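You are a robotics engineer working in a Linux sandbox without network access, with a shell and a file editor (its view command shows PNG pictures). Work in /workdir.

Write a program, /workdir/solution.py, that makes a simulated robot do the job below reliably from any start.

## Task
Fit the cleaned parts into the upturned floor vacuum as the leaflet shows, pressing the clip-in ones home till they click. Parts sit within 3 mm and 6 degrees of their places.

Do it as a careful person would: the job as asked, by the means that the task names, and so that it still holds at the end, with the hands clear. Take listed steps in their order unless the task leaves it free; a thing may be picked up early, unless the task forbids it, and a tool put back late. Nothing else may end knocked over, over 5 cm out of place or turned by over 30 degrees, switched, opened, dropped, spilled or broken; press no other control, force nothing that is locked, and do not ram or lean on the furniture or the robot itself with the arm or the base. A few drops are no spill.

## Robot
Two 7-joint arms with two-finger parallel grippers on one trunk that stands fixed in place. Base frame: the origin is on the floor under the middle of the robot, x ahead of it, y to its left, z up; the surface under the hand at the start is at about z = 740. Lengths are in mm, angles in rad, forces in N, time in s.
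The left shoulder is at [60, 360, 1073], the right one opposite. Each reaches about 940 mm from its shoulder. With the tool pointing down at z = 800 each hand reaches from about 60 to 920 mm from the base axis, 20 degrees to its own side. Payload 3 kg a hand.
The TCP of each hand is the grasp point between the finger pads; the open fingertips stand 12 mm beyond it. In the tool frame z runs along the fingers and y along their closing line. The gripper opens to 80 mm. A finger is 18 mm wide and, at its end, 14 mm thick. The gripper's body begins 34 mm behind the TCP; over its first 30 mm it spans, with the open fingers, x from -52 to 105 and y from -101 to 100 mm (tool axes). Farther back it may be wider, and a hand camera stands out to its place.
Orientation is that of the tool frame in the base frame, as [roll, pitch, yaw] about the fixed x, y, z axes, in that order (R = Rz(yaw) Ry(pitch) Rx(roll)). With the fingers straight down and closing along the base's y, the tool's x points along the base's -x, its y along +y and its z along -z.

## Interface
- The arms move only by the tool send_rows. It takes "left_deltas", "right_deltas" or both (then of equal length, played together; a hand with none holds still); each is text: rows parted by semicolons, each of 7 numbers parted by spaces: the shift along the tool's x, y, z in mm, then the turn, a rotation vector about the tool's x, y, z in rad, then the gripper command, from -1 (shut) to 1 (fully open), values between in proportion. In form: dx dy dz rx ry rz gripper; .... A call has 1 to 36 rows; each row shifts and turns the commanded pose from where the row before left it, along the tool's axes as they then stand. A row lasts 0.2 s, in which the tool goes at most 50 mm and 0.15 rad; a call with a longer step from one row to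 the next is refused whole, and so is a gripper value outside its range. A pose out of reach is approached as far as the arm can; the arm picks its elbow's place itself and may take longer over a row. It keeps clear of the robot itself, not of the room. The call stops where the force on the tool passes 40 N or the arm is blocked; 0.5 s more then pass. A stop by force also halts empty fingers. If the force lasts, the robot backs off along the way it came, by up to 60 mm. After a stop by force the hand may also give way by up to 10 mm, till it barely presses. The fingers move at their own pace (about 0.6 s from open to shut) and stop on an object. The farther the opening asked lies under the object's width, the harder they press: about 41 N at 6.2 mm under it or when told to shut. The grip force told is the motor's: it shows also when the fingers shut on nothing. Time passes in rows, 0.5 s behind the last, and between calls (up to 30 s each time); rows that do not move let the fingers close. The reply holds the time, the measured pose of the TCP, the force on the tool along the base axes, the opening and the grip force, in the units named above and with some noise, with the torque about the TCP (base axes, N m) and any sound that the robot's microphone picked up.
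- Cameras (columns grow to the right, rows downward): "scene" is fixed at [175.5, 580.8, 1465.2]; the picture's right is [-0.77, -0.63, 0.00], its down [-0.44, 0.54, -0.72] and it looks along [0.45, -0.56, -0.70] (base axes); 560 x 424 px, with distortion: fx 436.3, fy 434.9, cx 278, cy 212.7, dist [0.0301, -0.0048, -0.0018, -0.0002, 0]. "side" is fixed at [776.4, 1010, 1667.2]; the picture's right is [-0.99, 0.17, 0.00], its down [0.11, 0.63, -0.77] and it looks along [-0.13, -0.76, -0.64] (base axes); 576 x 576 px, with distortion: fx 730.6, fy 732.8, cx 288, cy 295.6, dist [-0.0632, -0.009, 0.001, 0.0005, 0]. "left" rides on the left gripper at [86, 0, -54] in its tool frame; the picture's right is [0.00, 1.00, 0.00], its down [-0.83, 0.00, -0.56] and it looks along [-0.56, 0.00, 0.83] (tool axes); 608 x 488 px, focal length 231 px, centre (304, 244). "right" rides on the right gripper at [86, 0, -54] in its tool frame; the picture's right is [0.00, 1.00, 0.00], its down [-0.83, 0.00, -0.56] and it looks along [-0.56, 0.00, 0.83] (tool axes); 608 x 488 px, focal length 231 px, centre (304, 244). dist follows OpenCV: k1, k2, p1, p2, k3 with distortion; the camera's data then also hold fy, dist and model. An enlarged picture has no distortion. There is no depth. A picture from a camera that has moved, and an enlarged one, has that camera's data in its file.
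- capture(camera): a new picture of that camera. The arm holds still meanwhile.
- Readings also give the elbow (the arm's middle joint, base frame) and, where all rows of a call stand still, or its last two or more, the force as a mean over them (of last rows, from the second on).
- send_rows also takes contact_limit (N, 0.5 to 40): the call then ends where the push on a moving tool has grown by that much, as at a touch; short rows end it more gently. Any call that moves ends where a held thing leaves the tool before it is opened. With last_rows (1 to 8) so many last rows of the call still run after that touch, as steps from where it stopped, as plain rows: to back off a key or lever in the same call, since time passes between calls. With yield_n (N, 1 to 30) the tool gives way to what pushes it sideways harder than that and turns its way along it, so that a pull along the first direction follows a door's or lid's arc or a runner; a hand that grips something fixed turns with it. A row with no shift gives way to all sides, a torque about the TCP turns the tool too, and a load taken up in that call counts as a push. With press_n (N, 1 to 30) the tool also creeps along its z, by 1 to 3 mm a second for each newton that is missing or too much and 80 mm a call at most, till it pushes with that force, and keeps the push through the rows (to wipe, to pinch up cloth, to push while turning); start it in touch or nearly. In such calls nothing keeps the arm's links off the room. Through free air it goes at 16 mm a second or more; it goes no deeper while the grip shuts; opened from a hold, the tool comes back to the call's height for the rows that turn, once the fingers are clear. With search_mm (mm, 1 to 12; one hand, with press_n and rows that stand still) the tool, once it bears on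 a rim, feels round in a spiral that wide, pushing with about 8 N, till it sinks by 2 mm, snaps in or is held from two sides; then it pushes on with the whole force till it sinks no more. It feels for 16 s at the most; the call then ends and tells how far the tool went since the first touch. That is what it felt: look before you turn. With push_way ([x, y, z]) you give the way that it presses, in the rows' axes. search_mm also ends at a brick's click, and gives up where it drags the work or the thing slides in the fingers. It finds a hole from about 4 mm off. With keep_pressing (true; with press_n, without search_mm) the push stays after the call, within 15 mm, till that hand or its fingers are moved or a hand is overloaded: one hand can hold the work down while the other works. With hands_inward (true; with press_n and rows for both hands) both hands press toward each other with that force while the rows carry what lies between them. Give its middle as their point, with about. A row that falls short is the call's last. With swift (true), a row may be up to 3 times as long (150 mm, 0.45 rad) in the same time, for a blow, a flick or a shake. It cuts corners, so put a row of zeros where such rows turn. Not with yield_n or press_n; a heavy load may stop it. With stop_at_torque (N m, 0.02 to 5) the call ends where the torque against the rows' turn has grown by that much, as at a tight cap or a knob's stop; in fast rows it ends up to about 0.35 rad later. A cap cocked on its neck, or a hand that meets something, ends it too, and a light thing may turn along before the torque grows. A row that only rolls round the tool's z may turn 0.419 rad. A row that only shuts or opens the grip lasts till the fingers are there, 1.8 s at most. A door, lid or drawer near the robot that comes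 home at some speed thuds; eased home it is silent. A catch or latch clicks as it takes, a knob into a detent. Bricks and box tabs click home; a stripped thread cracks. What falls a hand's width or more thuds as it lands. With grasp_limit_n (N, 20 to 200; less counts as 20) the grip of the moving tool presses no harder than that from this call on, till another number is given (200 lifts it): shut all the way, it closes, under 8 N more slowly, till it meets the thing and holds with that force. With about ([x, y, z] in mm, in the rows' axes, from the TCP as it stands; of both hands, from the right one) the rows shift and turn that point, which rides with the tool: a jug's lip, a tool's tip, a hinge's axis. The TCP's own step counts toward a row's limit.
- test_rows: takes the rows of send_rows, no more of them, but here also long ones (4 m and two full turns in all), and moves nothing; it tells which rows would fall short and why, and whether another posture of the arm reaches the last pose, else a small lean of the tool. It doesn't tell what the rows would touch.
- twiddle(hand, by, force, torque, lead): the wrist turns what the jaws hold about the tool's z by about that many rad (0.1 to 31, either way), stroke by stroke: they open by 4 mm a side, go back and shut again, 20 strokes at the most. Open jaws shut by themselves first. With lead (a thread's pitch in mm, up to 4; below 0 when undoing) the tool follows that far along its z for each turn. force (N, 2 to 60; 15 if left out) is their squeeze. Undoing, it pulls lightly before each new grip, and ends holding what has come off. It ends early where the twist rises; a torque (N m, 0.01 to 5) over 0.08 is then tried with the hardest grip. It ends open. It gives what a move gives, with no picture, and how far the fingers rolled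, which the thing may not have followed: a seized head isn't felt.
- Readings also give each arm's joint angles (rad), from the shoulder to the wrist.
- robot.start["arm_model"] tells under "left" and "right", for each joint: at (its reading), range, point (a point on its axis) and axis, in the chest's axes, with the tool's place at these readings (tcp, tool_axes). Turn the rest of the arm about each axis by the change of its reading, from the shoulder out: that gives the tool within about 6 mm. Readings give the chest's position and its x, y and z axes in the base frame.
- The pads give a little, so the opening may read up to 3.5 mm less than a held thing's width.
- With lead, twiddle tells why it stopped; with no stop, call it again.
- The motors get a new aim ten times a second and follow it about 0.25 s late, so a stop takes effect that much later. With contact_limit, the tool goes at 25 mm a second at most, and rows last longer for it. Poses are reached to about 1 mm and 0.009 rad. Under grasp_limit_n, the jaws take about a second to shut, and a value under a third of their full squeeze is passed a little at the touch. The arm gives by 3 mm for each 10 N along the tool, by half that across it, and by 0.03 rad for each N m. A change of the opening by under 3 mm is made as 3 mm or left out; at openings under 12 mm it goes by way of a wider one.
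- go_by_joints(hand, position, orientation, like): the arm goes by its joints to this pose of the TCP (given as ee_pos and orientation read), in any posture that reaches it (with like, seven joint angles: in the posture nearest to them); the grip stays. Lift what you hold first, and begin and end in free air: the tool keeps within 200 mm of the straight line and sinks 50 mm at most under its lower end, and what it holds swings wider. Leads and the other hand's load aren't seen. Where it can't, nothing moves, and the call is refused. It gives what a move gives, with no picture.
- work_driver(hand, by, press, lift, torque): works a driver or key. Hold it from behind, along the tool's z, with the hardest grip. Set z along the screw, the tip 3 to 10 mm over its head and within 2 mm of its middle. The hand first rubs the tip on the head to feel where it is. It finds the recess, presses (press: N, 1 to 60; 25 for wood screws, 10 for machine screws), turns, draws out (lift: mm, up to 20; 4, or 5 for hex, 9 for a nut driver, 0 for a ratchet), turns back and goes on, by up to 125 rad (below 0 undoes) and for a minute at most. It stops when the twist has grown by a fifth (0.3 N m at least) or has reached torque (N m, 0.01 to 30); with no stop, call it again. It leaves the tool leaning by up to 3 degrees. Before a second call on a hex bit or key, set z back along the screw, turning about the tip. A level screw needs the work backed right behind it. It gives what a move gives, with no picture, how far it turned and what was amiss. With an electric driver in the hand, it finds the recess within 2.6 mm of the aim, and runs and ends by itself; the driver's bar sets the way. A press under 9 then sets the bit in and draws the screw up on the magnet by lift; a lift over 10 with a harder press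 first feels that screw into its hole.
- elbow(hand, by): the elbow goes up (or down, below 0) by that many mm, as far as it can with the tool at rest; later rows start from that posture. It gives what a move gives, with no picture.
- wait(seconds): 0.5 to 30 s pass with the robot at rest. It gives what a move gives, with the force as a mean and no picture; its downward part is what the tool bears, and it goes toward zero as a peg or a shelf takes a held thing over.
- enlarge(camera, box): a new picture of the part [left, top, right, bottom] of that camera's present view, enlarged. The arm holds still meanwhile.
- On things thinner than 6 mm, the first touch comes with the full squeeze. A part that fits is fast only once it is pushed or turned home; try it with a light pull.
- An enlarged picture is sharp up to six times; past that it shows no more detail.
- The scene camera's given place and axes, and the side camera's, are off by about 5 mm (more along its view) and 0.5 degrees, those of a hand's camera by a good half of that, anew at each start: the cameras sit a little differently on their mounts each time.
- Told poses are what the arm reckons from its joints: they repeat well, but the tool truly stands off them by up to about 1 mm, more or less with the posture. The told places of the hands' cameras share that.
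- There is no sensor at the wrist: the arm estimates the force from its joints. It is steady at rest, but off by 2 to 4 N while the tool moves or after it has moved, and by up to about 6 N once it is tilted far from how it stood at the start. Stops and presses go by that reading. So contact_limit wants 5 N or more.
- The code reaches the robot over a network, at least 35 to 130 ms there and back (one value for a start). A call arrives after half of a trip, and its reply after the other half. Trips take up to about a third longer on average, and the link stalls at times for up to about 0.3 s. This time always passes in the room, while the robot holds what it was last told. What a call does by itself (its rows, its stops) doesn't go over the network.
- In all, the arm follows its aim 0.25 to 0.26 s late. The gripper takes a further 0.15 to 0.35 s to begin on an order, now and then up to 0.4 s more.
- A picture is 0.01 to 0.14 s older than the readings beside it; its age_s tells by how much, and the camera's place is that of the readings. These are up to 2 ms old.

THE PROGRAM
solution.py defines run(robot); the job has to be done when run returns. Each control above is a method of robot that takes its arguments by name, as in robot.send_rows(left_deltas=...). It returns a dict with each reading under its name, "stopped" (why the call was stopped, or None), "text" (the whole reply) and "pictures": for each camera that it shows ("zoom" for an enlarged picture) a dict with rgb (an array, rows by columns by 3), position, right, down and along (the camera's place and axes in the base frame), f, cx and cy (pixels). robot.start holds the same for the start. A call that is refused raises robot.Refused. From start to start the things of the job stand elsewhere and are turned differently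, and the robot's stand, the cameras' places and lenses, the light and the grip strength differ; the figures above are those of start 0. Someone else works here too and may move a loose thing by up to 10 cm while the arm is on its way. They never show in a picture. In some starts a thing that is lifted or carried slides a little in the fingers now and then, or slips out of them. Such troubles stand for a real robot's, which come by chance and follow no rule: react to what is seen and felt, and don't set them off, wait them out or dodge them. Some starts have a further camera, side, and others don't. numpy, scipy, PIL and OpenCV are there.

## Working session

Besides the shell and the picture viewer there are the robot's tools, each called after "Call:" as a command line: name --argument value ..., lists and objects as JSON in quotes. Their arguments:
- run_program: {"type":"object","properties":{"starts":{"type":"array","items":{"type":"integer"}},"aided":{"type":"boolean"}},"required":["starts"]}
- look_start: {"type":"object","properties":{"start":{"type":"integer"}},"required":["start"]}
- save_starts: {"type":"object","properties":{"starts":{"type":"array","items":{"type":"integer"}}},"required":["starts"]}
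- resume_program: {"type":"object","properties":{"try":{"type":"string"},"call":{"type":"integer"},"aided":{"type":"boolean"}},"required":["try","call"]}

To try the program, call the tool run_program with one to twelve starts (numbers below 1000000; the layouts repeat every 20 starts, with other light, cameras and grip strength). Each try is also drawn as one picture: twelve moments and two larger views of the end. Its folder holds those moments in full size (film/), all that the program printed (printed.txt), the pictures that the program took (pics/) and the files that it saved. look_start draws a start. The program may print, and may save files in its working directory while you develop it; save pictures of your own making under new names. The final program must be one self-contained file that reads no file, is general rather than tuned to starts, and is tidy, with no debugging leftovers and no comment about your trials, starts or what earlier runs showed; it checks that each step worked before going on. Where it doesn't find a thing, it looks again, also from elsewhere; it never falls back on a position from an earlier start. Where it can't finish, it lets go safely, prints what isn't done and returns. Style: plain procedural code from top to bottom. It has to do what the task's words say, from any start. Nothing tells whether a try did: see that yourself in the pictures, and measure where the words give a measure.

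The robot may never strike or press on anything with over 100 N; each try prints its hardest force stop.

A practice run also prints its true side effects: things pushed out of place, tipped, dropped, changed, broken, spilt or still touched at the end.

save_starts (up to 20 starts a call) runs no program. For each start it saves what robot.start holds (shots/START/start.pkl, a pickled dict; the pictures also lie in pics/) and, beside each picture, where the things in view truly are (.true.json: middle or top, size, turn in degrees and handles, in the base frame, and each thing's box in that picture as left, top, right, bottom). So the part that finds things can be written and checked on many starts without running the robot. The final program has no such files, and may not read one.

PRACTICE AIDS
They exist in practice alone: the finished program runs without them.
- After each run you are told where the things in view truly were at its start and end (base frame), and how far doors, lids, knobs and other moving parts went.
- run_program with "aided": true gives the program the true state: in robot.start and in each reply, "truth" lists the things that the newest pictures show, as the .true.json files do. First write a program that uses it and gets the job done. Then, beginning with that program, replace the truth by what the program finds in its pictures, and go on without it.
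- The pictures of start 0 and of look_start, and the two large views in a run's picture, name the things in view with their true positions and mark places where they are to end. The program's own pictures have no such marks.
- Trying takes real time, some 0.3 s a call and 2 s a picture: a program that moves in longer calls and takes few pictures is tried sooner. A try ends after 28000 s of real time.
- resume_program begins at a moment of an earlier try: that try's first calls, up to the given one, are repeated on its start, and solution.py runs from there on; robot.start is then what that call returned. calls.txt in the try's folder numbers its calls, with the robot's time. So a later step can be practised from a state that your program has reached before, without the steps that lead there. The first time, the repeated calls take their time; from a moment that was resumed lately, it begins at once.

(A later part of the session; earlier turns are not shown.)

```bash
cd /workdir && cat src/e_plan.py dev/hooks.py dev/build.py dev/drop.py dev/s.sh dev/lg.py
```

```text
# ---------------------------------------------------------------- room for the hand

def skin(x, y, z, step):
    """Points all over the faces of the box with the given ranges."""
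    axes = [np.linspace(low, high, int((high - low) / step) + 2) for low, high in (x, y, z)]
    points = np.stack(np.meshgrid(*axes), axis=-1).reshape(-1, 3)
    return points[np.any((points == points.min(axis=0)) | (points == points.max(axis=0)), axis=1)]


FINGER = np.vstack([skin((-9, 9), (0, 14), (-8, 12), 4), skin((-10, 10), (0, 21), (-20, -8), 5),
                    skin((-12, 12), (0, 28), (-34, -20), 5)])
HAND_BODY = np.vstack([skin((-21, 21), (-104, 104), (-112, -34), 11), skin((-52, -28), (-16, 16), (-86, -48), 11),
                       skin((-44, 44), (-98, 44), (-160, -112), 14), skin((28, 73), (-8, 8), (-104, -74), 12),
                       apply(shift(91, 0, -70) @ turn("y", -34), skin((-14, 14), (-13, 13), (-13, 13), 9))])
ARM_LINK = lathe((1, -65), (33, -56), (56, -33), (65, 0), sides=16)


def chassis_pieces():
    posts = [block(x, -78, 8, 8, 0, 8) for x in (-82, 82)]
    return [apply(S["chassis"], piece) for piece in [lathe((CHASSIS_RADIUS, -DECK_HEIGHT), (CHASSIS_RADIUS, 0))] + posts]


def pose_of(thing):
    return S["chassis"] @ thing["seat"] if "seat" in thing else thing["pose"]


def others(*left_out):
    return [piece for thing in S["things"] if not any(thing is other for other in left_out)
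            for piece in pieces_at(thing["kind"], pose_of(thing))]


def known_heights(*left_out):
    """The height of the chassis, with its pockets, and of the parts."""
    deck, things = np.full((2, *MAP_CELLS), S["table"], np.float32)
    pockets = [block(x, y, length - 2, width - 2, floor, floor) for x, y, length, width, _, floor in POCKETS]
    pockets = [apply(S["chassis"], piece) for piece in pockets + [block(0, 8, 148, 3, -14, -14)]]
    for image, pieces in ((deck, chassis_pieces() + pockets), (things, sorted(others(*left_out), key=lambda p: p[:, 2].max()))):
        for piece in pieces:
            fill(image, cells_of(piece)[:, ::-1], float(piece[:, 2].max()))
    return np.maximum(deck, things)


def height_maps(*left_out):
    """The height of all that stands on the table, widened a little for the fingers and more for the rest."""
    heights = np.maximum(known_heights(*left_out), S["table"] + S["clutter"])
    maps = {name: cv2.dilate(heights, disc(radius)) for name, radius in (("fingers", 2), ("body", 6), ("ease", 16))}
    return dict(maps, travel=np.maximum(maps["body"], S["table"] + 45))


def headroom(heights, points):
    cells = np.clip(np.round(cells_of(points)).astype(int), 0, np.array(MAP_CELLS) - 1)
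    return float(np.min(points[:, 2] - heights[cells[:, 0], cells[:, 1]]))


def finger_points(pose, opening):
    one = FINGER + [0, opening / 2, 0]
    return apply(pose, np.vstack([one, one * [1, -1, 1]]))


def body_points(pose, joints):
    return np.vstack([apply(pose, HAND_BODY)] + [ARM_LINK + joint for joint in joints])


def lifted_clear(hand, pose, maps, load=None):
    """The pose, raised till the arm and its load pass over all that is under them."""
    points = [body_points(pose, posture(hand, pose)[0]), finger_points(pose, S["opening"][hand])]
    points += [] if load is None else [apply(pose, load)]
    return raised(pose, max(0, 14 - headroom(maps["travel"], np.vstack(points))))


def routes(hand, start, goal, maps, load=None):
    """Ways to the goal, the best first: up just as far as things demand, across, and down."""
    middle = (start[:3, 3] + goal[:3, 3]) / 2
    inward = unit((S["shoulder"][hand] - middle) * [1, 1, 0])
    found = []
    for detour in (0, 70, 150, -100):
        level = [raised(pose, -pose[2, 3]) for pose in (start, goal)]
        poses = [level[0]] + between(hand, *level, 20, 8)
        bulge = np.minimum(1, 3 * np.minimum(np.linspace(0, 1, len(poses)), np.linspace(1, 0, len(poses))))
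        poses = [shift(*(detour * share * inward)) @ pose for pose, share in zip(poses, bulge)]
        height = min(start[2, 3], goal[2, 3])
        for pose in poses:
            height = lifted_clear(hand, raised(pose, height), maps, load)[2, 3]
        third = len(poses) // 3
        corners = [raised(pose, height) for pose in (poses[0], poses[third], poses[-1 - third], poses[-1])]
        strain = max(min(posture(hand, raised(pose, height))[2], 100) for pose in poses)
        found.append((height + abs(detour) / 4 + 3 * strain, corners + [goal]))
    return [way for _, way in sorted(found, key=lambda entry: entry[0])]


# ---------------------------------------------------------------- choosing grasps

def resting_poses(kind):
    """How a part can rest on the table, with its middle over the origin."""
    poses = []
    for lean in [np.eye(4)] * (kind != "caster") + [turn("y", 90)] * (kind in ("wheel", "caster")):
        corners = np.vstack(pieces_at(kind, lean))
        middle = (corners.min(axis=0) + corners.max(axis=0)) / 2 if lean[2, 2] < 0.5 else np.zeros(3)
        poses.append(shift(-middle[0], -middle[1], -corners[:, 2].min()) @ lean)
    return poses


def from_above(x, y, tips, closing, width, cost=0.0, pitches=(0, -15, 15, 30, -30, 45)):
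    """Grasps of a standing part, with the fingertips reaching down to the height `tips`."""
    grasps = []
    for flip in (0, 180):
        for pitch in pitches:
            sine, cosine = np.sin(np.radians(pitch)), np.cos(np.radians(pitch))
            pose = (shift(x, y, tips) @ turn("z", closing + flip) @ shift(7 * sine, 0, 12 * cosine + 9 * abs(sine))
                    @ turn("y", pitch) @ DOWN)
            grasps.append({"pose": pose, "width": width, "cost": cost + (pitch / 15) ** 2})
    return grasps


def from_the_side(x, z, width):
    """Grasps that close along a part's y and lean between its top and the side that is up while it lies."""
    return [{"pose": shift(-x, 0, z) @ turn("y", -lean) @ turn("z", flip) @ DOWN, "width": width, "cost": 0.0}
            for lean in (33, 37, 45, 53, 57) for flip in (0, 180)]


def while_lying(kind, grasps):
    return [dict(grasp, pose=inverse(resting_poses(kind)[-1]) @ grasp["pose"]) for grasp in grasps]


def along_length(tips, width, offsets, y=0.0):
    return [grasp for x in offsets for grasp in from_above(x, y, tips, 0, width, abs(x) / 8)]


ROLLER_GRASPS = along_length(9.5, 26, (0, -18, 18)) + [
    grasp for x in (-69.5, 69.5) for tips in (16, 20) for grasp in from_above(x, 0, tips, 0, 28, tips / 2 - 2, (0,))]
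GRASPS = {
    "battery": along_length(11, 30, (0, -14, 14)) + from_above(0, 0, 11, 90, 72, 3),
    "cover": from_above(0, 0, 5.8, 0, 12) + from_above(0, 0, 5.8, 90, 36, 1),
    "rubber roller": ROLLER_GRASPS,
    "bristle roller": ROLLER_GRASPS,
    "guard": along_length(4, 10, (0, -10, 10), -36) + along_length(4, 10, (0, -10, 10), 36),
    "cup": along_length(32, 50, (0, -18, 18)) + from_above(13.6, 0, 30, 90, 2.6, 4),
    "filter": from_above(0, 0, 25, 0, 42) + from_above(0, 0, 25, 90, 39),
    "lid": along_length(5.8, 50, (0, -16, 16)),
    "wheel": from_above(0, 0, 38, 90, 17) + from_the_side(8, 24, 76)
    + while_lying("wheel", from_above(-10, 0, 12, 0, 76) + from_above(-10, 0, 21, 0, 76, 6) + from_above(0, 0, 12, 90, 60.6, 2)),
    "brush": [dict(grasp, pose=turn("z", arm) @ grasp["pose"]) for arm in (0, 120, 240)
              for grasp in from_above(6.5, 0, 3.5, 0, 24)],
    "caster": from_the_side(5.5, 26, 24) + while_lying("caster", from_above(4, 0, 5, 0, 24)),
}
# Where the fingertips press on a part: the spots along it, the height of its top, the hand's turns and its opening.
PRESSES = {kind: [[press for closing in closings for press in from_above(x, 0, top, closing, width, 0, (0,))] for x in spots]
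           for kind, spots, top, closings, width in (
               ("battery", [0], 21, (0, 90), 0), ("cover", [0], 14, (0, 90), 0),
               ("rubber roller", [-69.5, 69.5], 28, (0, 90), 0), ("bristle roller", [-69.5, 69.5], 28, (0, 90), 0),
               ("guard", [0], 12, (0,), 58), ("cup", [0], 44, (0,), 36), ("filter", [0], 35.5, (0, 90), 0),
               ("lid", [0], 12.8, (0, 90), 0), ("wheel", [0], 59.7, (0, 90), 0), ("brush", [0], 16, (0, 60, 120), 0),
               ("caster", [0], 35, (0, 60, 120), 0))}
# How far above its seat a part begins to enter it, and how far it may slide down once it is let go.
ENTRY = {"battery": 21.5, "cover": 3, "rubber roller": 24, "bristle roller": 24, "guard": 3, "cup": 35.5, "filter": 41.6,
         "lid": 5, "wheel": 34, "brush": 8, "caster": 13}
MOST_FALL = {"battery": 17, "cover": 2, "rubber roller": 20, "bristle roller": 20, "guard": 1.5, "cup": 8, "filter": 20,
             "lid": 2, "wheel": 9, "brush": 2, "caster": 5}
# The way along the chassis' y from the divider between the rollers to each roller's outer wall.
OUTWARD = {"rubber roller": 1, "bristle roller": -1}
CLIP_IN = ("cover", "guard", "lid", "wheel", "brush", "caster")


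def opening_for(grasp, spare):
    return min(grasp["width"] + 2 * spare, 80)


def shortfall(tool, grasp, maps, spare=3):
    """How far above a pose the hand has to stay so that its open fingers touch nothing."""
    return max(0.0, 1 - headroom(maps["fingers"], finger_points(tool, opening_for(grasp, spare))))


def grasp_cost(hand, grasp, pose, maps, allowance):
    """How awkward it is to hold a part so at this pose; on the chassis the hand may stop short of it."""
    tool = pose @ grasp["pose"]
    if tool[2, 2] > -0.5 or abs(tool[2, 1]) > 0.65:
        return np.inf
    short = shortfall(tool, grasp, maps, 3 if allowance else 5)
    if short > allowance:
        return np.inf
    tool = raised(tool, short)
    joints, _, strain = posture(hand, tool)
    body = body_points(tool, joints)
    if strain == np.inf or headroom(maps["body"], body) < 4:
        return np.inf
    crowding = np.clip(12 - headroom(maps["ease"], body), 0, 12) / 4
    crowding += 0 if allowance else 2 * (headroom(maps["body"], finger_points(tool, opening_for(grasp, 5))) < 1)
    return strain + crowding + grasp["cost"] / 2 + short / 5 + 15 * abs(tool[2, 1])


def most_short(thing):
    return min(MOST_FALL[thing["kind"]], 6) * ("astray" in thing)


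def ease_of_taking(thing, maps):
    return min(grasp_cost(hand, grasp, thing["pose"], maps, most_short(thing)) for hand in HANDS for grasp in GRASPS[thing["kind"]])


def room_below(maps, height):
    """For each cell of the plan, the distance to the nearest thing that stands higher than this over the table."""
    return cv2.distanceTransform((maps["fingers"] < S["table"] + height).astype(np.uint8), cv2.DIST_L2, 5) * CELL


def free_spots(maps, near):
    """Roomy places on the mat, the handiest first."""
    room = room_below(maps, 3)
    inland = cv2.distanceTransform(S["mat"], cv2.DIST_L2, 5) * CELL
    reach = np.min([abs(np.linalg.norm(PLAN - S["shoulder"][hand][:2], axis=2) - 520) for hand in HANDS], axis=0)
    score = np.minimum(room, 150) - np.clip(reach - 60, 0, None) / 2 - np.linalg.norm(PLAN - near[:2], axis=2) / 10
    score[(inland < 65) | (room < 45)] = -np.inf
    spots = []
    while len(spots) < 5 and score.max() > -np.inf:
        spots.append(PLAN.reshape(-1, 2)[np.argmax(score)])
        score[np.linalg.norm(PLAN - spots[-1], axis=2) < 90] = -np.inf
    return spots


def transfers(thing, seats, stopovers):
    """The first moves of the ways that bring a part to one of the seats or, with no seats, to a free spot."""
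    kind, maps = thing["kind"], height_maps(thing)
    holds = [(hand, grasp) for hand in HANDS for grasp in GRASPS[kind]]
    stops = []
    for spot in free_spots(maps if seats else height_maps(), thing["pose"][:3, 3]) if stopovers else []:
        for rest in resting_poses(kind):
            for yaw in range(0, 360, 30):
                stop = shift(*spot, S["table"]) @ turn("z", yaw) @ rest
                if headroom(maps["body"], apply(stop, outline_points(kind))) > -2:
                    stops.append(stop)
    poses = [thing["pose"]] + seats + stops
    shorts = [most_short(thing)] + [MOST_FALL[kind]] * len(seats) + [0] * len(stops)
    cost = np.array([[grasp_cost(hand, grasp, pose, maps, short) for hand, grasp in holds] for pose, short in zip(poses, shorts)])
    legs = np.min(cost[:, None] + cost[None], axis=2) + 10
    onward = np.array([np.inf] + [0.0] * len(seats) + [np.inf if seats else 0.0] * len(stops))
    for _ in range(3):
        onward[1:] = np.minimum(onward, np.min(legs + onward, axis=1))[1:]
    bias = [0.5 * (hand != S["active"]) + 4 * S["failed"].count((hand, id(grasp))) for hand, grasp in holds]
    total = cost[0] + cost + onward[:, None] + bias
    return [{"thing": thing, "hand": holds[hold][0], "grasp": holds[hold][1], "goal": poses[index],
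             "seated": index <= len(seats), "cost": total[index, hold]}
            for index, hold in zip(*np.unravel_index(np.argsort(total, axis=None)[:30], total.shape))
            if total[index, hold] < np.inf]


def drags(thing):
    """Ways to draw a part that can't be taken where it lies to where it can, with the fingertips pressed on its top."""
    kind, pose, maps = thing["kind"], thing["pose"], height_maps(thing)
    tops = [np.r_[piece[:, :2].mean(axis=0), piece[:, 2].max()] for piece in pieces_at(kind, pose)]
    spot = max(tops, key=lambda top: top[2] - np.linalg.norm((top - middle_of(kind, pose))[:2]) / 8)
    presses = [{"pose": inverse(pose) @ shift(*spot) @ turn("z", yaw) @ turn("y", pitch) @ shift(8 * np.sign(pitch), 0, 12) @ DOWN,
                "width": 0, "cost": (pitch / 15) ** 2} for yaw in range(0, 360, 15) for pitch in (0, -15, 15, 30, -30, 45)]
    holds = sorted(((grasp_cost(hand, press, pose, maps, 0), hand, press) for hand in HANDS for press in presses),
                   key=lambda hold: hold[0])
    outline, plans = apply(pose, outline_points(kind)), []
    room = np.minimum(room_below(maps, 45), 130) * cv2.erode(cv2.dilate(S["mat"], np.ones((1, 61), np.uint8)), disc(30))
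    for length in (30, 60, 100):
        for way in (apply(turn("z", yaw), [length, 0, 0]) for yaw in range(0, 360, 20)):
            path = [shift(*(way * share)) for share in np.linspace(0, 1, length // 10 + 1)]
            clear = [headroom(maps["fingers"], apply(step, outline)) > -3 for step in path]
            space = room[tuple(cells_of(spot + way).astype(int))]
            if not all(clear[1:]) or not space:
                continue
            ease = min(ease_of_taking(dict(thing, pose=path[-1] @ pose), maps), 60) + length / 20
            hold = next((hold for hold in holds[:40] if hold[0] < np.inf and all(
                grasp_cost(hold[1], hold[2], step @ pose, maps, 0) < np.inf for step in path[::-2])), None)
            if hold:
                plans.append({"thing": thing, "hand": hold[1], "grasp": hold[2], "goal": path[-1] @ pose, "seated": False,
                              "drag": True, "cost": ease + hold[0] - space / 10})
    return plans


def outline_points(kind):
    """Points all over the boxes round a part's pieces."""
    return np.vstack([skin(*zip(corners.min(axis=0), corners.max(axis=0)), 8) for _, corners in SHAPES[kind]])


# ---------------------------------------------------------------- DEV hooks
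import pickle as _pickle, time as _time, re as _re, json as _json
_REC=[]; _N=[0]; _T0=_time.time()
_LOG=[]
def note(*a):
    line=' '.join(str(x) for x in [f"[{_N[0]} t{S['now']['time_s']:.0f}]", *[(str(np.round(x,1).tolist()).replace(' ','').replace('-0.0','0').replace('.0,',',') if isinstance(x,np.ndarray) else round(float(x),2) if isinstance(x,(float,np.floating)) else x) for x in a]])
    _LOG.append(line)
    if 'robot' not in S or not hasattr(S['robot'],'send_rows'): print(line)
def six(T):
    return np.r_[T[:3,3], np.degrees(Rotation.from_matrix(T[:3,:3]).as_rotvec())]
_STD=('stopped','text','time_s','chest position','chest axes','pictures','truth')
def trace(control, arguments, reply):
    _N[0]+=1
    extra={k:v for k,v in reply.items() if k not in _STD and not _re.match(r'(left|right)_(ee_pos|orientation|ft_force|ft_torque|finger_gap|grasp_force|joint angles|elbow)$',k)}
    extra={k:v for k,v in extra.items() if not _re.search('mean force|joints allow|stopped in|stops so far',k)}
    if control in('capture','enlarge'): 
        if 'truth' in reply: S['truth']=reply['truth']
        return
    opts={k:v for k,v in arguments.items() if not k.endswith('_deltas')}
    hand=[h for h in HANDS if h+'_deltas' in arguments]
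    if control=='test_rows':
        if 'fall short' in reply['text']: note('   test_rows:',reply['text'][:230].replace('\n',' | '))
        return
    if reply.get('stopped') or extra:
        h=hand[0] if hand else S['active']
        note('   ',opts,(reply.get('stopped') or '').replace('the force on the tool changed by as much as was asked','TOUCH').split('; the commanded')[0],extra,'p',np.array(reply[h+'_ee_pos']),'F',np.array(reply[h+'_ft_force']),'gap',reply[h+'_finger_gap'])
def record(picture, hand, tool, gap):
    ok,buf=cv2.imencode('.png',picture['rgb'])
    _REC.append(dict({k:v for k,v in picture.items() if k!='rgb'},png=buf,hand=hand,tool=tool,gap=gap,call=_N[0],truth=S.get('truth'),
        state=_pickle.dumps({k:S.get(k) for k in ('mount','bias','offset','balance','chassis','table','things','opening','active')})))
def dump():
    _pickle.dump(_REC,open('views.pkl','wb'))
    _pickle.dump({k:v for k,v in S.items() if k not in('robot','now','views','clear')},open('state.pkl','wb'))
    note('real seconds',_time.time()-_T0)
    open('log.txt','w').write('\n'.join(_LOG)+'\n')
    print('calls',_N[0],'t',round(S['now']['time_s']),'real',round(_time.time()-_T0),'surveys',S['surveys'],{k:sum(k in l for l in _LOG) for k in ('=====','LOST','pick failed','felt','SLID','pushed clip','NO PLAN','NOT HOME','DRAG','again','MISSING','out of reach','thud') if any(k in l for l in _LOG)})
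NAMES={'battery pack':'battery','battery cover':'cover','rubber roller':'rubber roller','bristle roller':'bristle roller','brush guard':'guard','dust cup':'cup','pleated filter':'filter','dust cup lid':'lid','wheel unit':'wheel','corner brush':'brush','ball caster':'caster','floor vacuum chassis':'chassis'}
MID={'battery':(0,0,10.3),'cover':(0,0,7),'rubber roller':(0,0,14),'bristle roller':(0,0,14),'guard':(0,0,6),'cup':(0,0,22),'filter':(0,0,17.5),'lid':(0,0,6.5),'wheel':(0,0,30),'brush':(8.5,0,8),'caster':(0,0,17.5),'chassis':(0,0,33-58)}
def tposes(T):
    return [(NAMES[t['name']],shift(*t['centre'])@turn('z',t['yaw'])@turn('y',t['tilt'])@shift(*(-np.array(MID[NAMES[t['name']]])))) for t in T if t['name'] in NAMES]
def describe(t):
    if 'pose' not in t: return ''
    k=t['kind']; p=t['pose']; m=middle_of(k,p); s=f"at {m.round().astype(int).tolist()} tilt {np.degrees(np.arccos(np.clip(p[2,2],-1,1))):.0f}"
    for u in S.get('truth') or []:
        if NAMES.get(u['name'])==k and (np.linalg.norm(m-u['centre'])<100 or k not in('wheel','brush')): s+=f" TRUE {[round(x) for x in u['centre']]} tilt {u['tilt']}"
    return s
def resume(robot, name, n):
    d='/workdir/runs/'+name
    R=_pickle.load(open(d+'/views.pkl','rb')); S.update(_pickle.load(open(d+'/state.pkl','rb')))
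    S.update(robot=robot, now=robot.start, stale=False, failed=[], snaps=0); S.setdefault('last',{}); S.setdefault('bias',dict.fromkeys(HANDS,np.zeros(3)))
    if 'lens' not in S:
        S['lens']={}
        for h in HANDS:
            r=next(r for r in R if r['hand']==h); v=make_view(dict(r,rgb=cv2.imdecode(r['png'],1)),h,r['tool'],80)
            S['lens'][h]={"f": v["f"], "centre": v["centre"], "size": np.array(v["rgb"].shape[1::-1]),"on_tool": inverse(r['tool']) @ v["told"]}
    r=min(R,key=lambda r:abs(r['call']-n)); S.update(_pickle.loads(r['state'])); S['active']=r['hand']; _N[0]=n
    S['opening']={h:(0. if S['now'][h+'_grasp_force']>10 else gap_of(h)) for h in HANDS}
def steps_from(k):
    while k<len(STEPS) and fit(STEPS[k][0]): k+=1
    park(S['active']); print('done',k)
_run=run
def run(robot):
    import builtins, traceback
    global _LOG
    try: _run(robot)
    except Exception: print(traceback.format_exc())
    finally: dump()
import sys,glob,re
final='final' in sys.argv
parts=[open(f).read() for f in sorted(glob.glob('/workdir/src/*.py'))]
text=''.join(parts)
if final:
    text=''.join(l for l in text.splitlines(True) if '#DEV' not in l)
else:
    text+=open('/workdir/dev/hooks.py').read()
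    for a in sys.argv[1:]: text+='\n'+open(a).read()
open('/workdir/solution.py','w').write(text)
compile(text,'solution.py','exec'); print(len(text.splitlines()),'lines')
# dev only: lets parts fall on the way to their seats, to practise the recovery
_travel=travel; _dropped=set(); _rng=[None]
def travel(hand, goal, maps=None, load=None):
    n=sum('seat' in t for t in S['things']); c=S['chassis'][:2,3]
    if _rng[0] is None: _rng[0]=np.random.default_rng(int(abs(S['robot'].start['left_ee_pos'][1])*10))
    if load is not None and n not in _dropped and np.linalg.norm(apply(goal,load).mean(axis=0)[:2]-c)<135 and np.linalg.norm(tool_of(hand)[:2,3]-c)>140:
        _dropped.add(n)
        if _rng[0].random()<DROP_P:
            way=way_to(hand,[],goal,maps,load)
            if way:
                poses=[tool_of(hand)]
                for g in way: poses+=between(hand,poses[-1],g)
                ok=[i for i,p in enumerate(poses) if 1<i<len(poses)-1 and np.linalg.norm(apply(p,load).mean(axis=0)[:2]-c)<190] or [len(poses)-2]
                i=int(_rng[0].choice(ok)); rows=[np.r_[m[:3,3],Rotation.from_matrix(m[:3,:3]).as_rotvec()] for m in (inverse(a)@b for a,b in zip(poses,poses[1:]))][:i]
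                while rows: call('send_rows',**deltas(hand,rows[:36])); rows=rows[36:]
                note('DROPPING at',tool_of(hand)[:3,3]); set_opening(hand,min(80,gap_of(hand)+12)); call('wait',seconds=0.5); set_opening(hand,0); call('wait',seconds=0.5)
                return False
    return _travel(hand,goal,maps,load)
DROP_P=1.0
#!/bin/bash
# short log: only the unusual lines
python3 /workdir/dev/lg.py "$@" | grep -v -E " chassis \[|pressed .* [01]$|snap\}|held .* slid \[[^]]*\] [0-9.]+  gap|leaflet|gripped|last look .* (0\.[4-9][0-9]*|1.0)$|down .*enough|^[0-9]+ TOUCH|chassis found|calibrated|closer" | cut -c1-${W:-150}
# usage: lg.py run [from [to]]  : compact log
import sys,re,glob
d=sorted(glob.glob('/workdir/runs/*'+sys.argv[1]+'*'))[-1]; a=int(sys.argv[2]) if len(sys.argv)>2 else 0; b=int(sys.argv[3]) if len(sys.argv)>3 else 10**9
last=None
for l in open(d+'/log.txt'):
    m=re.match(r'\[(\d+) t(\d+)\] (.*)',l)
    if not m or not a<=int(m[1])<=b: continue
    s=m[3]
    s=re.sub(r", 'push_way': \[.*?\]","",s); s=re.sub(r"stopped in row \d+ \(\w+ hand\): ","",s); s=s.replace("{'contact_limit': 8} ","").replace(" {} "," ").replace("'","")
    s=re.sub(r"(it sank|it bears|it felt|the force on).{20,}?( p \[| \{)",lambda k:k[0][:38]+k[2],s)
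    if s==last or ("stops so far" in s and not re.search("TOUCH|snap|limit at|left the|sank|passed",s)): continue
    last=s; print(m[1],s.strip()[:200])
```

```bash
cd /workdir && cat src/b_vision.py
```

```text
# ---------------------------------------------------------------- pictures

HUES = {"blue": (138, 20, 0.5), "teal": (179, 16, 0.25), "green": (214, 17, 0.5), "yellow": (279, 22, 0.5),
        "orange": (326, 18, 0.45), "red": (357, 15, 0.45)}
MAT_CHROMA = np.array([-0.24, 0.20])


def ramp(value, low, high):
    return np.clip((value - low) / (high - low), 0, 1)


def log_colour(rgb):
    """Chroma (log red/green, log blue/green) and log brightness."""
    log = np.log(cv2.GaussianBlur(rgb, (0, 0), 0.8) + 4)
    return log[..., [0, 2]] - log[..., 1:2], log.mean(axis=2)


def colour_maps(chroma, light):
    """How surely each pixel has each colour; light is the log brightness over the mat's."""
    strength = np.linalg.norm(chroma, axis=2)
    hue = np.degrees(np.arctan2(chroma[..., 1], chroma[..., 0]))
    maps = {name: ramp(strength, least - 0.1, least + 0.1) * ramp(abs((hue - mid + 180) % 360 - 180), span + 5, span - 5)
            for name, (mid, span, least) in HUES.items()}
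    plain = ramp(strength, 0.22, 0.12)
    maps["black"] = np.maximum(plain * ramp(light, 0.05, -0.3), ramp(strength, 0.5, 0.3) * ramp(light, -1.2, -1.7))
    maps["white"] = plain * ramp(light, -0.5, 0.1) * ramp(chroma[..., 1], -0.125, -0.055)
    maps["steel"] = plain
    maps["mat"] = ramp(np.linalg.norm(chroma - MAT_CHROMA, axis=2), 0.18, 0.1)
    return {name: image.astype(np.float32) for name, image in maps.items()}


def make_view(picture, hand, gap):
    """A picture with its colours sorted out; the mat in it sets the white balance and the brightness."""
    rgb = picture["rgb"].astype(np.float32)
    chroma, light = log_colour(rgb)
    cast, level = S["balance"].get(hand, (np.zeros(2), 4.45))
    mat = np.linalg.norm(chroma - cast - MAT_CHROMA, axis=2) < 0.12
    if mat.mean() > 0.08:
        if hand not in S["balance"]:
            cast = np.median(chroma[mat], axis=0) - MAT_CHROMA
        level = np.percentile(light[mat], 60)
        S["balance"][hand] = cast, level
    told = shift(*picture["position"])
    told[:3, :3] = Rotation.from_matrix(np.c_[picture["right"], picture["down"], picture["along"]]).as_matrix()
    tool = S["offset"][hand] @ told @ inverse(CAMERA_ON_TOOL)
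    view = {"rgb": rgb, "chroma": chroma - cast, "light": light - level, "colours": colour_maps(chroma - cast, light - level),
            "hand": hand, "tool": tool, "told": told, "f": picture["f"], "centre": np.array([picture["cx"], picture["cy"]]) - 0.5}
    view["open"] = cv2.erode(1 - silhouette(view, hand_pieces(tool, gap)), np.ones((7, 7)), borderValue=0)
    return view


def camera_of(view):
    return S["offset"][view["hand"]] @ view["told"] @ S["mount"][view["hand"]]


def project(view, points, camera=None):
    seen = apply(inverse(camera_of(view) if camera is None else camera), points)
    return seen[..., :2] / np.maximum(seen[..., 2:], 5) * view["f"] + view["centre"]


def pixels_per_mm(view, point):
    return view["f"] / max(apply(inverse(camera_of(view)), point)[2], 20)


def sample(image, pixels, outside=0):
    pixels = pixels.astype(np.float32)
    return cv2.remap(image, pixels[..., 0], pixels[..., 1], cv2.INTER_LINEAR, borderValue=outside)


def fill(image, pixels, value):
    hull = cv2.convexHull(np.round(np.clip(pixels, -5000, 5000) * 8).astype(np.int32))
    cv2.fillConvexPoly(image, hull, value, shift=3)


def silhouette(view, pieces):
    mask = np.zeros(view["rgb"].shape[:2], np.uint8)
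    for piece in pieces:
        fill(mask, project(view, piece), 1)
    return mask


def hand_pieces(tool, gap):
    pieces = [block(0, 0, 46, 210, -100, -33)]
    for side in (-1, 1):
        pieces += [block(0, side * (gap / 2 + 7), 20, 15, -11, 12),
                   np.vstack([block(0, side * (gap / 2 + 9), 21, 14, -11, -10),
                              block(0, side * (gap / 2 + 17), 24, 21, -38, -25)])]
    return [apply(tool, piece) for piece in pieces]


def open_pixels(view, hiding=()):
    """1 where neither the hand itself nor one of the given convex pieces covers the picture."""
    return view["open"] & cv2.erode(1 - silhouette(view, hiding), np.ones((5, 5))) if len(hiding) else view["open"]


def under_deck(view, points):
    """Whether the chassis' deck hides each point from the camera."""
    eye, points = (apply(inverse(S["chassis"]), p) for p in (camera_of(view)[:3, 3], points))
    x, y, _ = np.moveaxis(eye + (points - eye) * (eye[2] + 2) / np.maximum(eye[2] - points[..., 2:], 1), -1, 0)
    hidden = (points[..., 2] < -3) & (np.hypot(x, y) < CHASSIS_RADIUS)
    for middle_x, middle_y, length, width, _, floor in POCKETS:
        hidden &= (abs(x - middle_x) > length / 2) | (abs(y - middle_y) > width / 2) | (floor > -10)
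    return hidden


def pieces_at(kind, pose):
    return [apply(pose, corners) for _, corners in SHAPES[kind]]


# ---------------------------------------------------------------- fitting outlines to edges

def part_outline(view, kind, pose):
    """Points on a part's silhouette (in its own frame), their outward normals in the picture and their colours."""
    shape = SHAPES[kind]
    drawn = [project(view, corners).astype(np.float32) for corners in pieces_at(kind, pose)]
    spacing = max(3.0, 1.2 * pixels_per_mm(view, pose[:3, 3]))
    points, normals, colours = [], [], []
    for index, ((colour, corners), pixels) in enumerate(zip(shape, drawn)):
        a = cv2.convexHull(pixels, returnPoints=False)[:, 0]
        b = np.roll(a, -1)
        lengths = np.linalg.norm(pixels[b] - pixels[a], axis=1) + 1e-6
        ends = np.cumsum(lengths)
        run = np.arange(spacing / 2, ends[-1], max(spacing, ends[-1] / 400))
        i = np.searchsorted(ends, run)
        rest = ((ends[i] - run) / lengths[i])[:, None]
        way = (pixels[b[i]] - pixels[a[i]]) / lengths[i, None]
        normal = np.c_[way[:, 1], -way[:, 0]]
        normal *= np.sign(np.sum((pixels[a[i]] - pixels.mean(axis=0)) * normal, axis=1))[:, None]
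        spot = corners[a[i]] * rest + corners[b[i]] * (1 - rest)
        free = np.ones(view["rgb"].shape[:2], np.uint8)
        for other in drawn[:index] + drawn[index + 1:]:
            fill(free, other, 0)
        at = project(view, apply(pose, spot))
        if len(at):
            keep = (sample(free, np.stack([at, at + 3 * normal])).min(axis=0) > 0) & ~under_deck(view, apply(pose, spot))
            points += list(spot[keep])
            normals += list(normal[keep])
            colours += [colour] * int(np.sum(keep))
    return np.reshape(points, (-1, 3)), np.reshape(normals, (-1, 2)), np.array(colours)


def chassis_edges():
    """Points on the deck's rim and on its pockets' edges, with the way off the deck at each."""
    around = np.radians(np.arange(0, 360, 2.5))
    radial = np.c_[np.cos(around), np.sin(around), 0 * around]
    points, ways = [radial * CHASSIS_RADIUS, radial[::9] * 5.6 + [0, -113, 0]], [radial, -radial[::9]]
    for x, y, length, width, z, _ in POCKETS:
        for side in (-1, 1):
            for across, reach, span in (([1, 0, 0], length, width), ([0, 1, 0], width, length)):
                along = np.outer(np.arange(3 - span / 2, span / 2 - 2, 4), [across[1], across[0], 0])
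                points.append([x, y, z] + side * reach / 2 * np.array(across) + along)
                ways.append(np.tile(-side * np.array(across), (len(along), 1)))
    points, ways = np.vstack(points), np.vstack(ways)
    notch = (abs(points[:, 0]) < 17) & (abs(abs(points[:, 1] + 64) - 16) < 1)
    return points[~notch], ways[~notch]


def chassis_outline(view, pose):
    points, ways = chassis_edges()
    at = project(view, apply(pose, points))
    along = project(view, apply(pose, points + 0.1 * np.cross(ways, [0, 0, 1]))) - at
    normals = np.c_[along[:, 1], -along[:, 0]] / (np.linalg.norm(along, axis=1)[:, None] + 1e-9)
    normals *= np.sign(np.sum((project(view, apply(pose, points + 0.1 * ways)) - at) * normals, axis=1))[:, None]
    return points, normals, np.full(len(points), "deck")


def find_edges(view, pixels, normals, colours, reach, band):
    """Along each normal, the offset (px) of the edge where the point's colour ends, and how clear it is."""
    steps = np.arange(-reach - band - 2, reach + band + 2.1, 0.5)
    line = pixels[:, None] + steps[:, None] * normals[:, None]
    sideways = np.c_[-normals[:, 1], normals[:, 0]][:, None]
    profile = sum(sample(view["rgb"], line + k * sideways) for k in (-1.5, 0, 1.5)) / 3
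    slope = 2 * gaussian_filter1d(profile, 1.6, axis=1, order=1) / np.sqrt(profile.mean(axis=2, keepdims=True) + 20)
    if colours[0] == "deck":
        steep, fits = -slope.mean(axis=2), 1.0
    else:
        member = np.zeros(line.shape[:2], np.float32)
        for colour in set(colours):
            member[colours == colour] = sample(view["colours"][colour], line[colours == colour])
        member = gaussian_filter1d(member, band, axis=1)
        fits = np.clip(np.roll(member, int(2 * band), axis=1) - np.roll(member, -int(2 * band), axis=1), 0, 1)
        fits += np.where(np.isin(colours, ("white", "steel")), 0.4, 0.15)[:, None]
        steep = np.linalg.norm(slope, axis=2) / np.sqrt(3)
    peak = (steep >= np.roll(steep, 1, axis=1)) & (steep > np.roll(steep, -1, axis=1)) & (abs(steps) <= reach)
    clear = peak * np.clip(steep, 0, None) / (abs(steep) + 0.6) * fits
    rows = np.arange(len(pixels))
    best = np.clip(np.argmax(clear * np.exp(-(steps / reach) ** 2), axis=1), 1, len(steps) - 2)
    before, top, after = (steep[rows, best + k] for k in (-1, 0, 1))
    between = np.clip((before - after) / np.minimum(before - 2 * top + after, -1e-6), -1, 1) / 4
    return steps[best] + between, clear[rows, best]


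def outline_of(kind):
    return chassis_outline if kind == "chassis" else lambda view, pose: part_outline(view, kind, pose)


def traced_outline(view, kind, pose):
    """A held part's outline just as this view shows it, in the tool's frame, for later views to be compared with."""
    points, normals, colours = part_outline(view, kind, pose)
    points, camera = apply(pose, points), camera_of(view)
    pixels, scale = project(view, points), pixels_per_mm(view, points.mean(axis=0))
    offsets, clear = find_edges(view, pixels, normals, colours, max(2.0, 1.5 * scale), max(1.5, 0.6 * scale))
    points += (offsets * apply(inverse(camera), points)[:, 2] / view["f"])[:, None] * (normals @ camera[:3, :2].T)
    keep = (clear > 0.2) & (sample(view["open"], pixels[None])[0] > 0)
    return apply(inverse(view["tool"]), points[keep]), normals[keep], colours[keep]


def fit_outline(views, outline, place, slack, reaches, hiding=()):
    """Finds the numbers q for which a thing's outline best lies on the edges in the views.

    place(q, view) gives the thing's pose and the camera's; slack says how far each number may stray from 0.
    Returns q, the share of the outline that has found an edge, and that share in the direction of q where it is least."""
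    slack = np.r_[slack, 0.3]  # the last number lets the outline grow or shrink a little
    q = np.zeros(len(slack))
    masks = [open_pixels(view, hiding) for view in views]
    for reach in reaches:
        marks = []
        for view, mask in zip(views, masks):
            pose, camera = place(q[:-1], view)
            points, normals, colours = outline(view, pose)
            if len(points) < 12:
                continue
            pixels = project(view, apply(pose, points), camera)
            seen = sample(mask, pixels[None])[0] > 0
            if seen.sum() < 12:
                continue
            scale = pixels_per_mm(view, apply(pose, points[seen]).mean(axis=0))
            offsets, clear = find_edges(view, pixels[seen], normals[seen], colours[seen],
                                        max(2.0, reach * scale), max(1.5, 0.6 * scale))
            marks.append((view, points[seen], normals[seen], pixels[seen] + offsets[:, None] * normals[seen], scale, clear))
        if not marks:
            return q[:-1], 0.0, 0.0

        def misses(numbers):
            rows = []
            for view, points, normals, edge, scale, _ in marks:
                pose, camera = place(numbers[:-1], view)
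                rows.append(np.sum((project(view, apply(pose, points), camera) - edge) * normals, axis=1) / scale)
            return np.concatenate(rows) + numbers[-1]

        clear = np.concatenate([mark[5] for mark in marks])
        grain = np.concatenate([np.full(len(mark[5]), 1 / mark[4]) for mark in marks])
        spread = np.maximum(reach / 4, 0.35 * grain)
        for _ in range(4):
            miss = misses(q)
            jacobian = np.stack([(misses(q + 0.01 * unit) - miss) / 0.01 for unit in np.eye(len(q))], axis=1)
            weight = clear / (1 + (miss / spread) ** 2) / (spread + 0.3) ** 2 / 4
            normal = jacobian.T @ (weight[:, None] * jacobian) + np.diag(slack ** -2)
            q = q - np.linalg.solve(normal, jacobian.T @ (weight * miss) + q / slack ** 2)
    found = (abs(misses(q)) < 0.5 + 0.6 * grain) & (clear > 0.15)
    got, wanted = (rows.T @ rows + np.diag(4 * slack ** -2) for rows in (jacobian[found], jacobian))
    S['grown'] = q[-1]  #DEV
    return q[:-1], float(found.mean()), float(np.linalg.eigvals(np.linalg.solve(wanted, got)).real.min())


def fit_pose(views, kind, pose, slack, reaches, hiding=()):
    """Refines a pose; slack is for shifts along and turns about the base's axes through the thing's middle."""
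    middle = pose[:3, 3] if kind == "chassis" else np.vstack(pieces_at(kind, pose)).mean(axis=0)

    def moved(q):
        return shift(*middle) @ nudge(q) @ shift(*-middle) @ pose

    q, *supports = fit_outline(views, outline_of(kind), lambda q, view: (moved(q), camera_of(view)), slack, reaches, hiding)
    return moved(q), *supports
```

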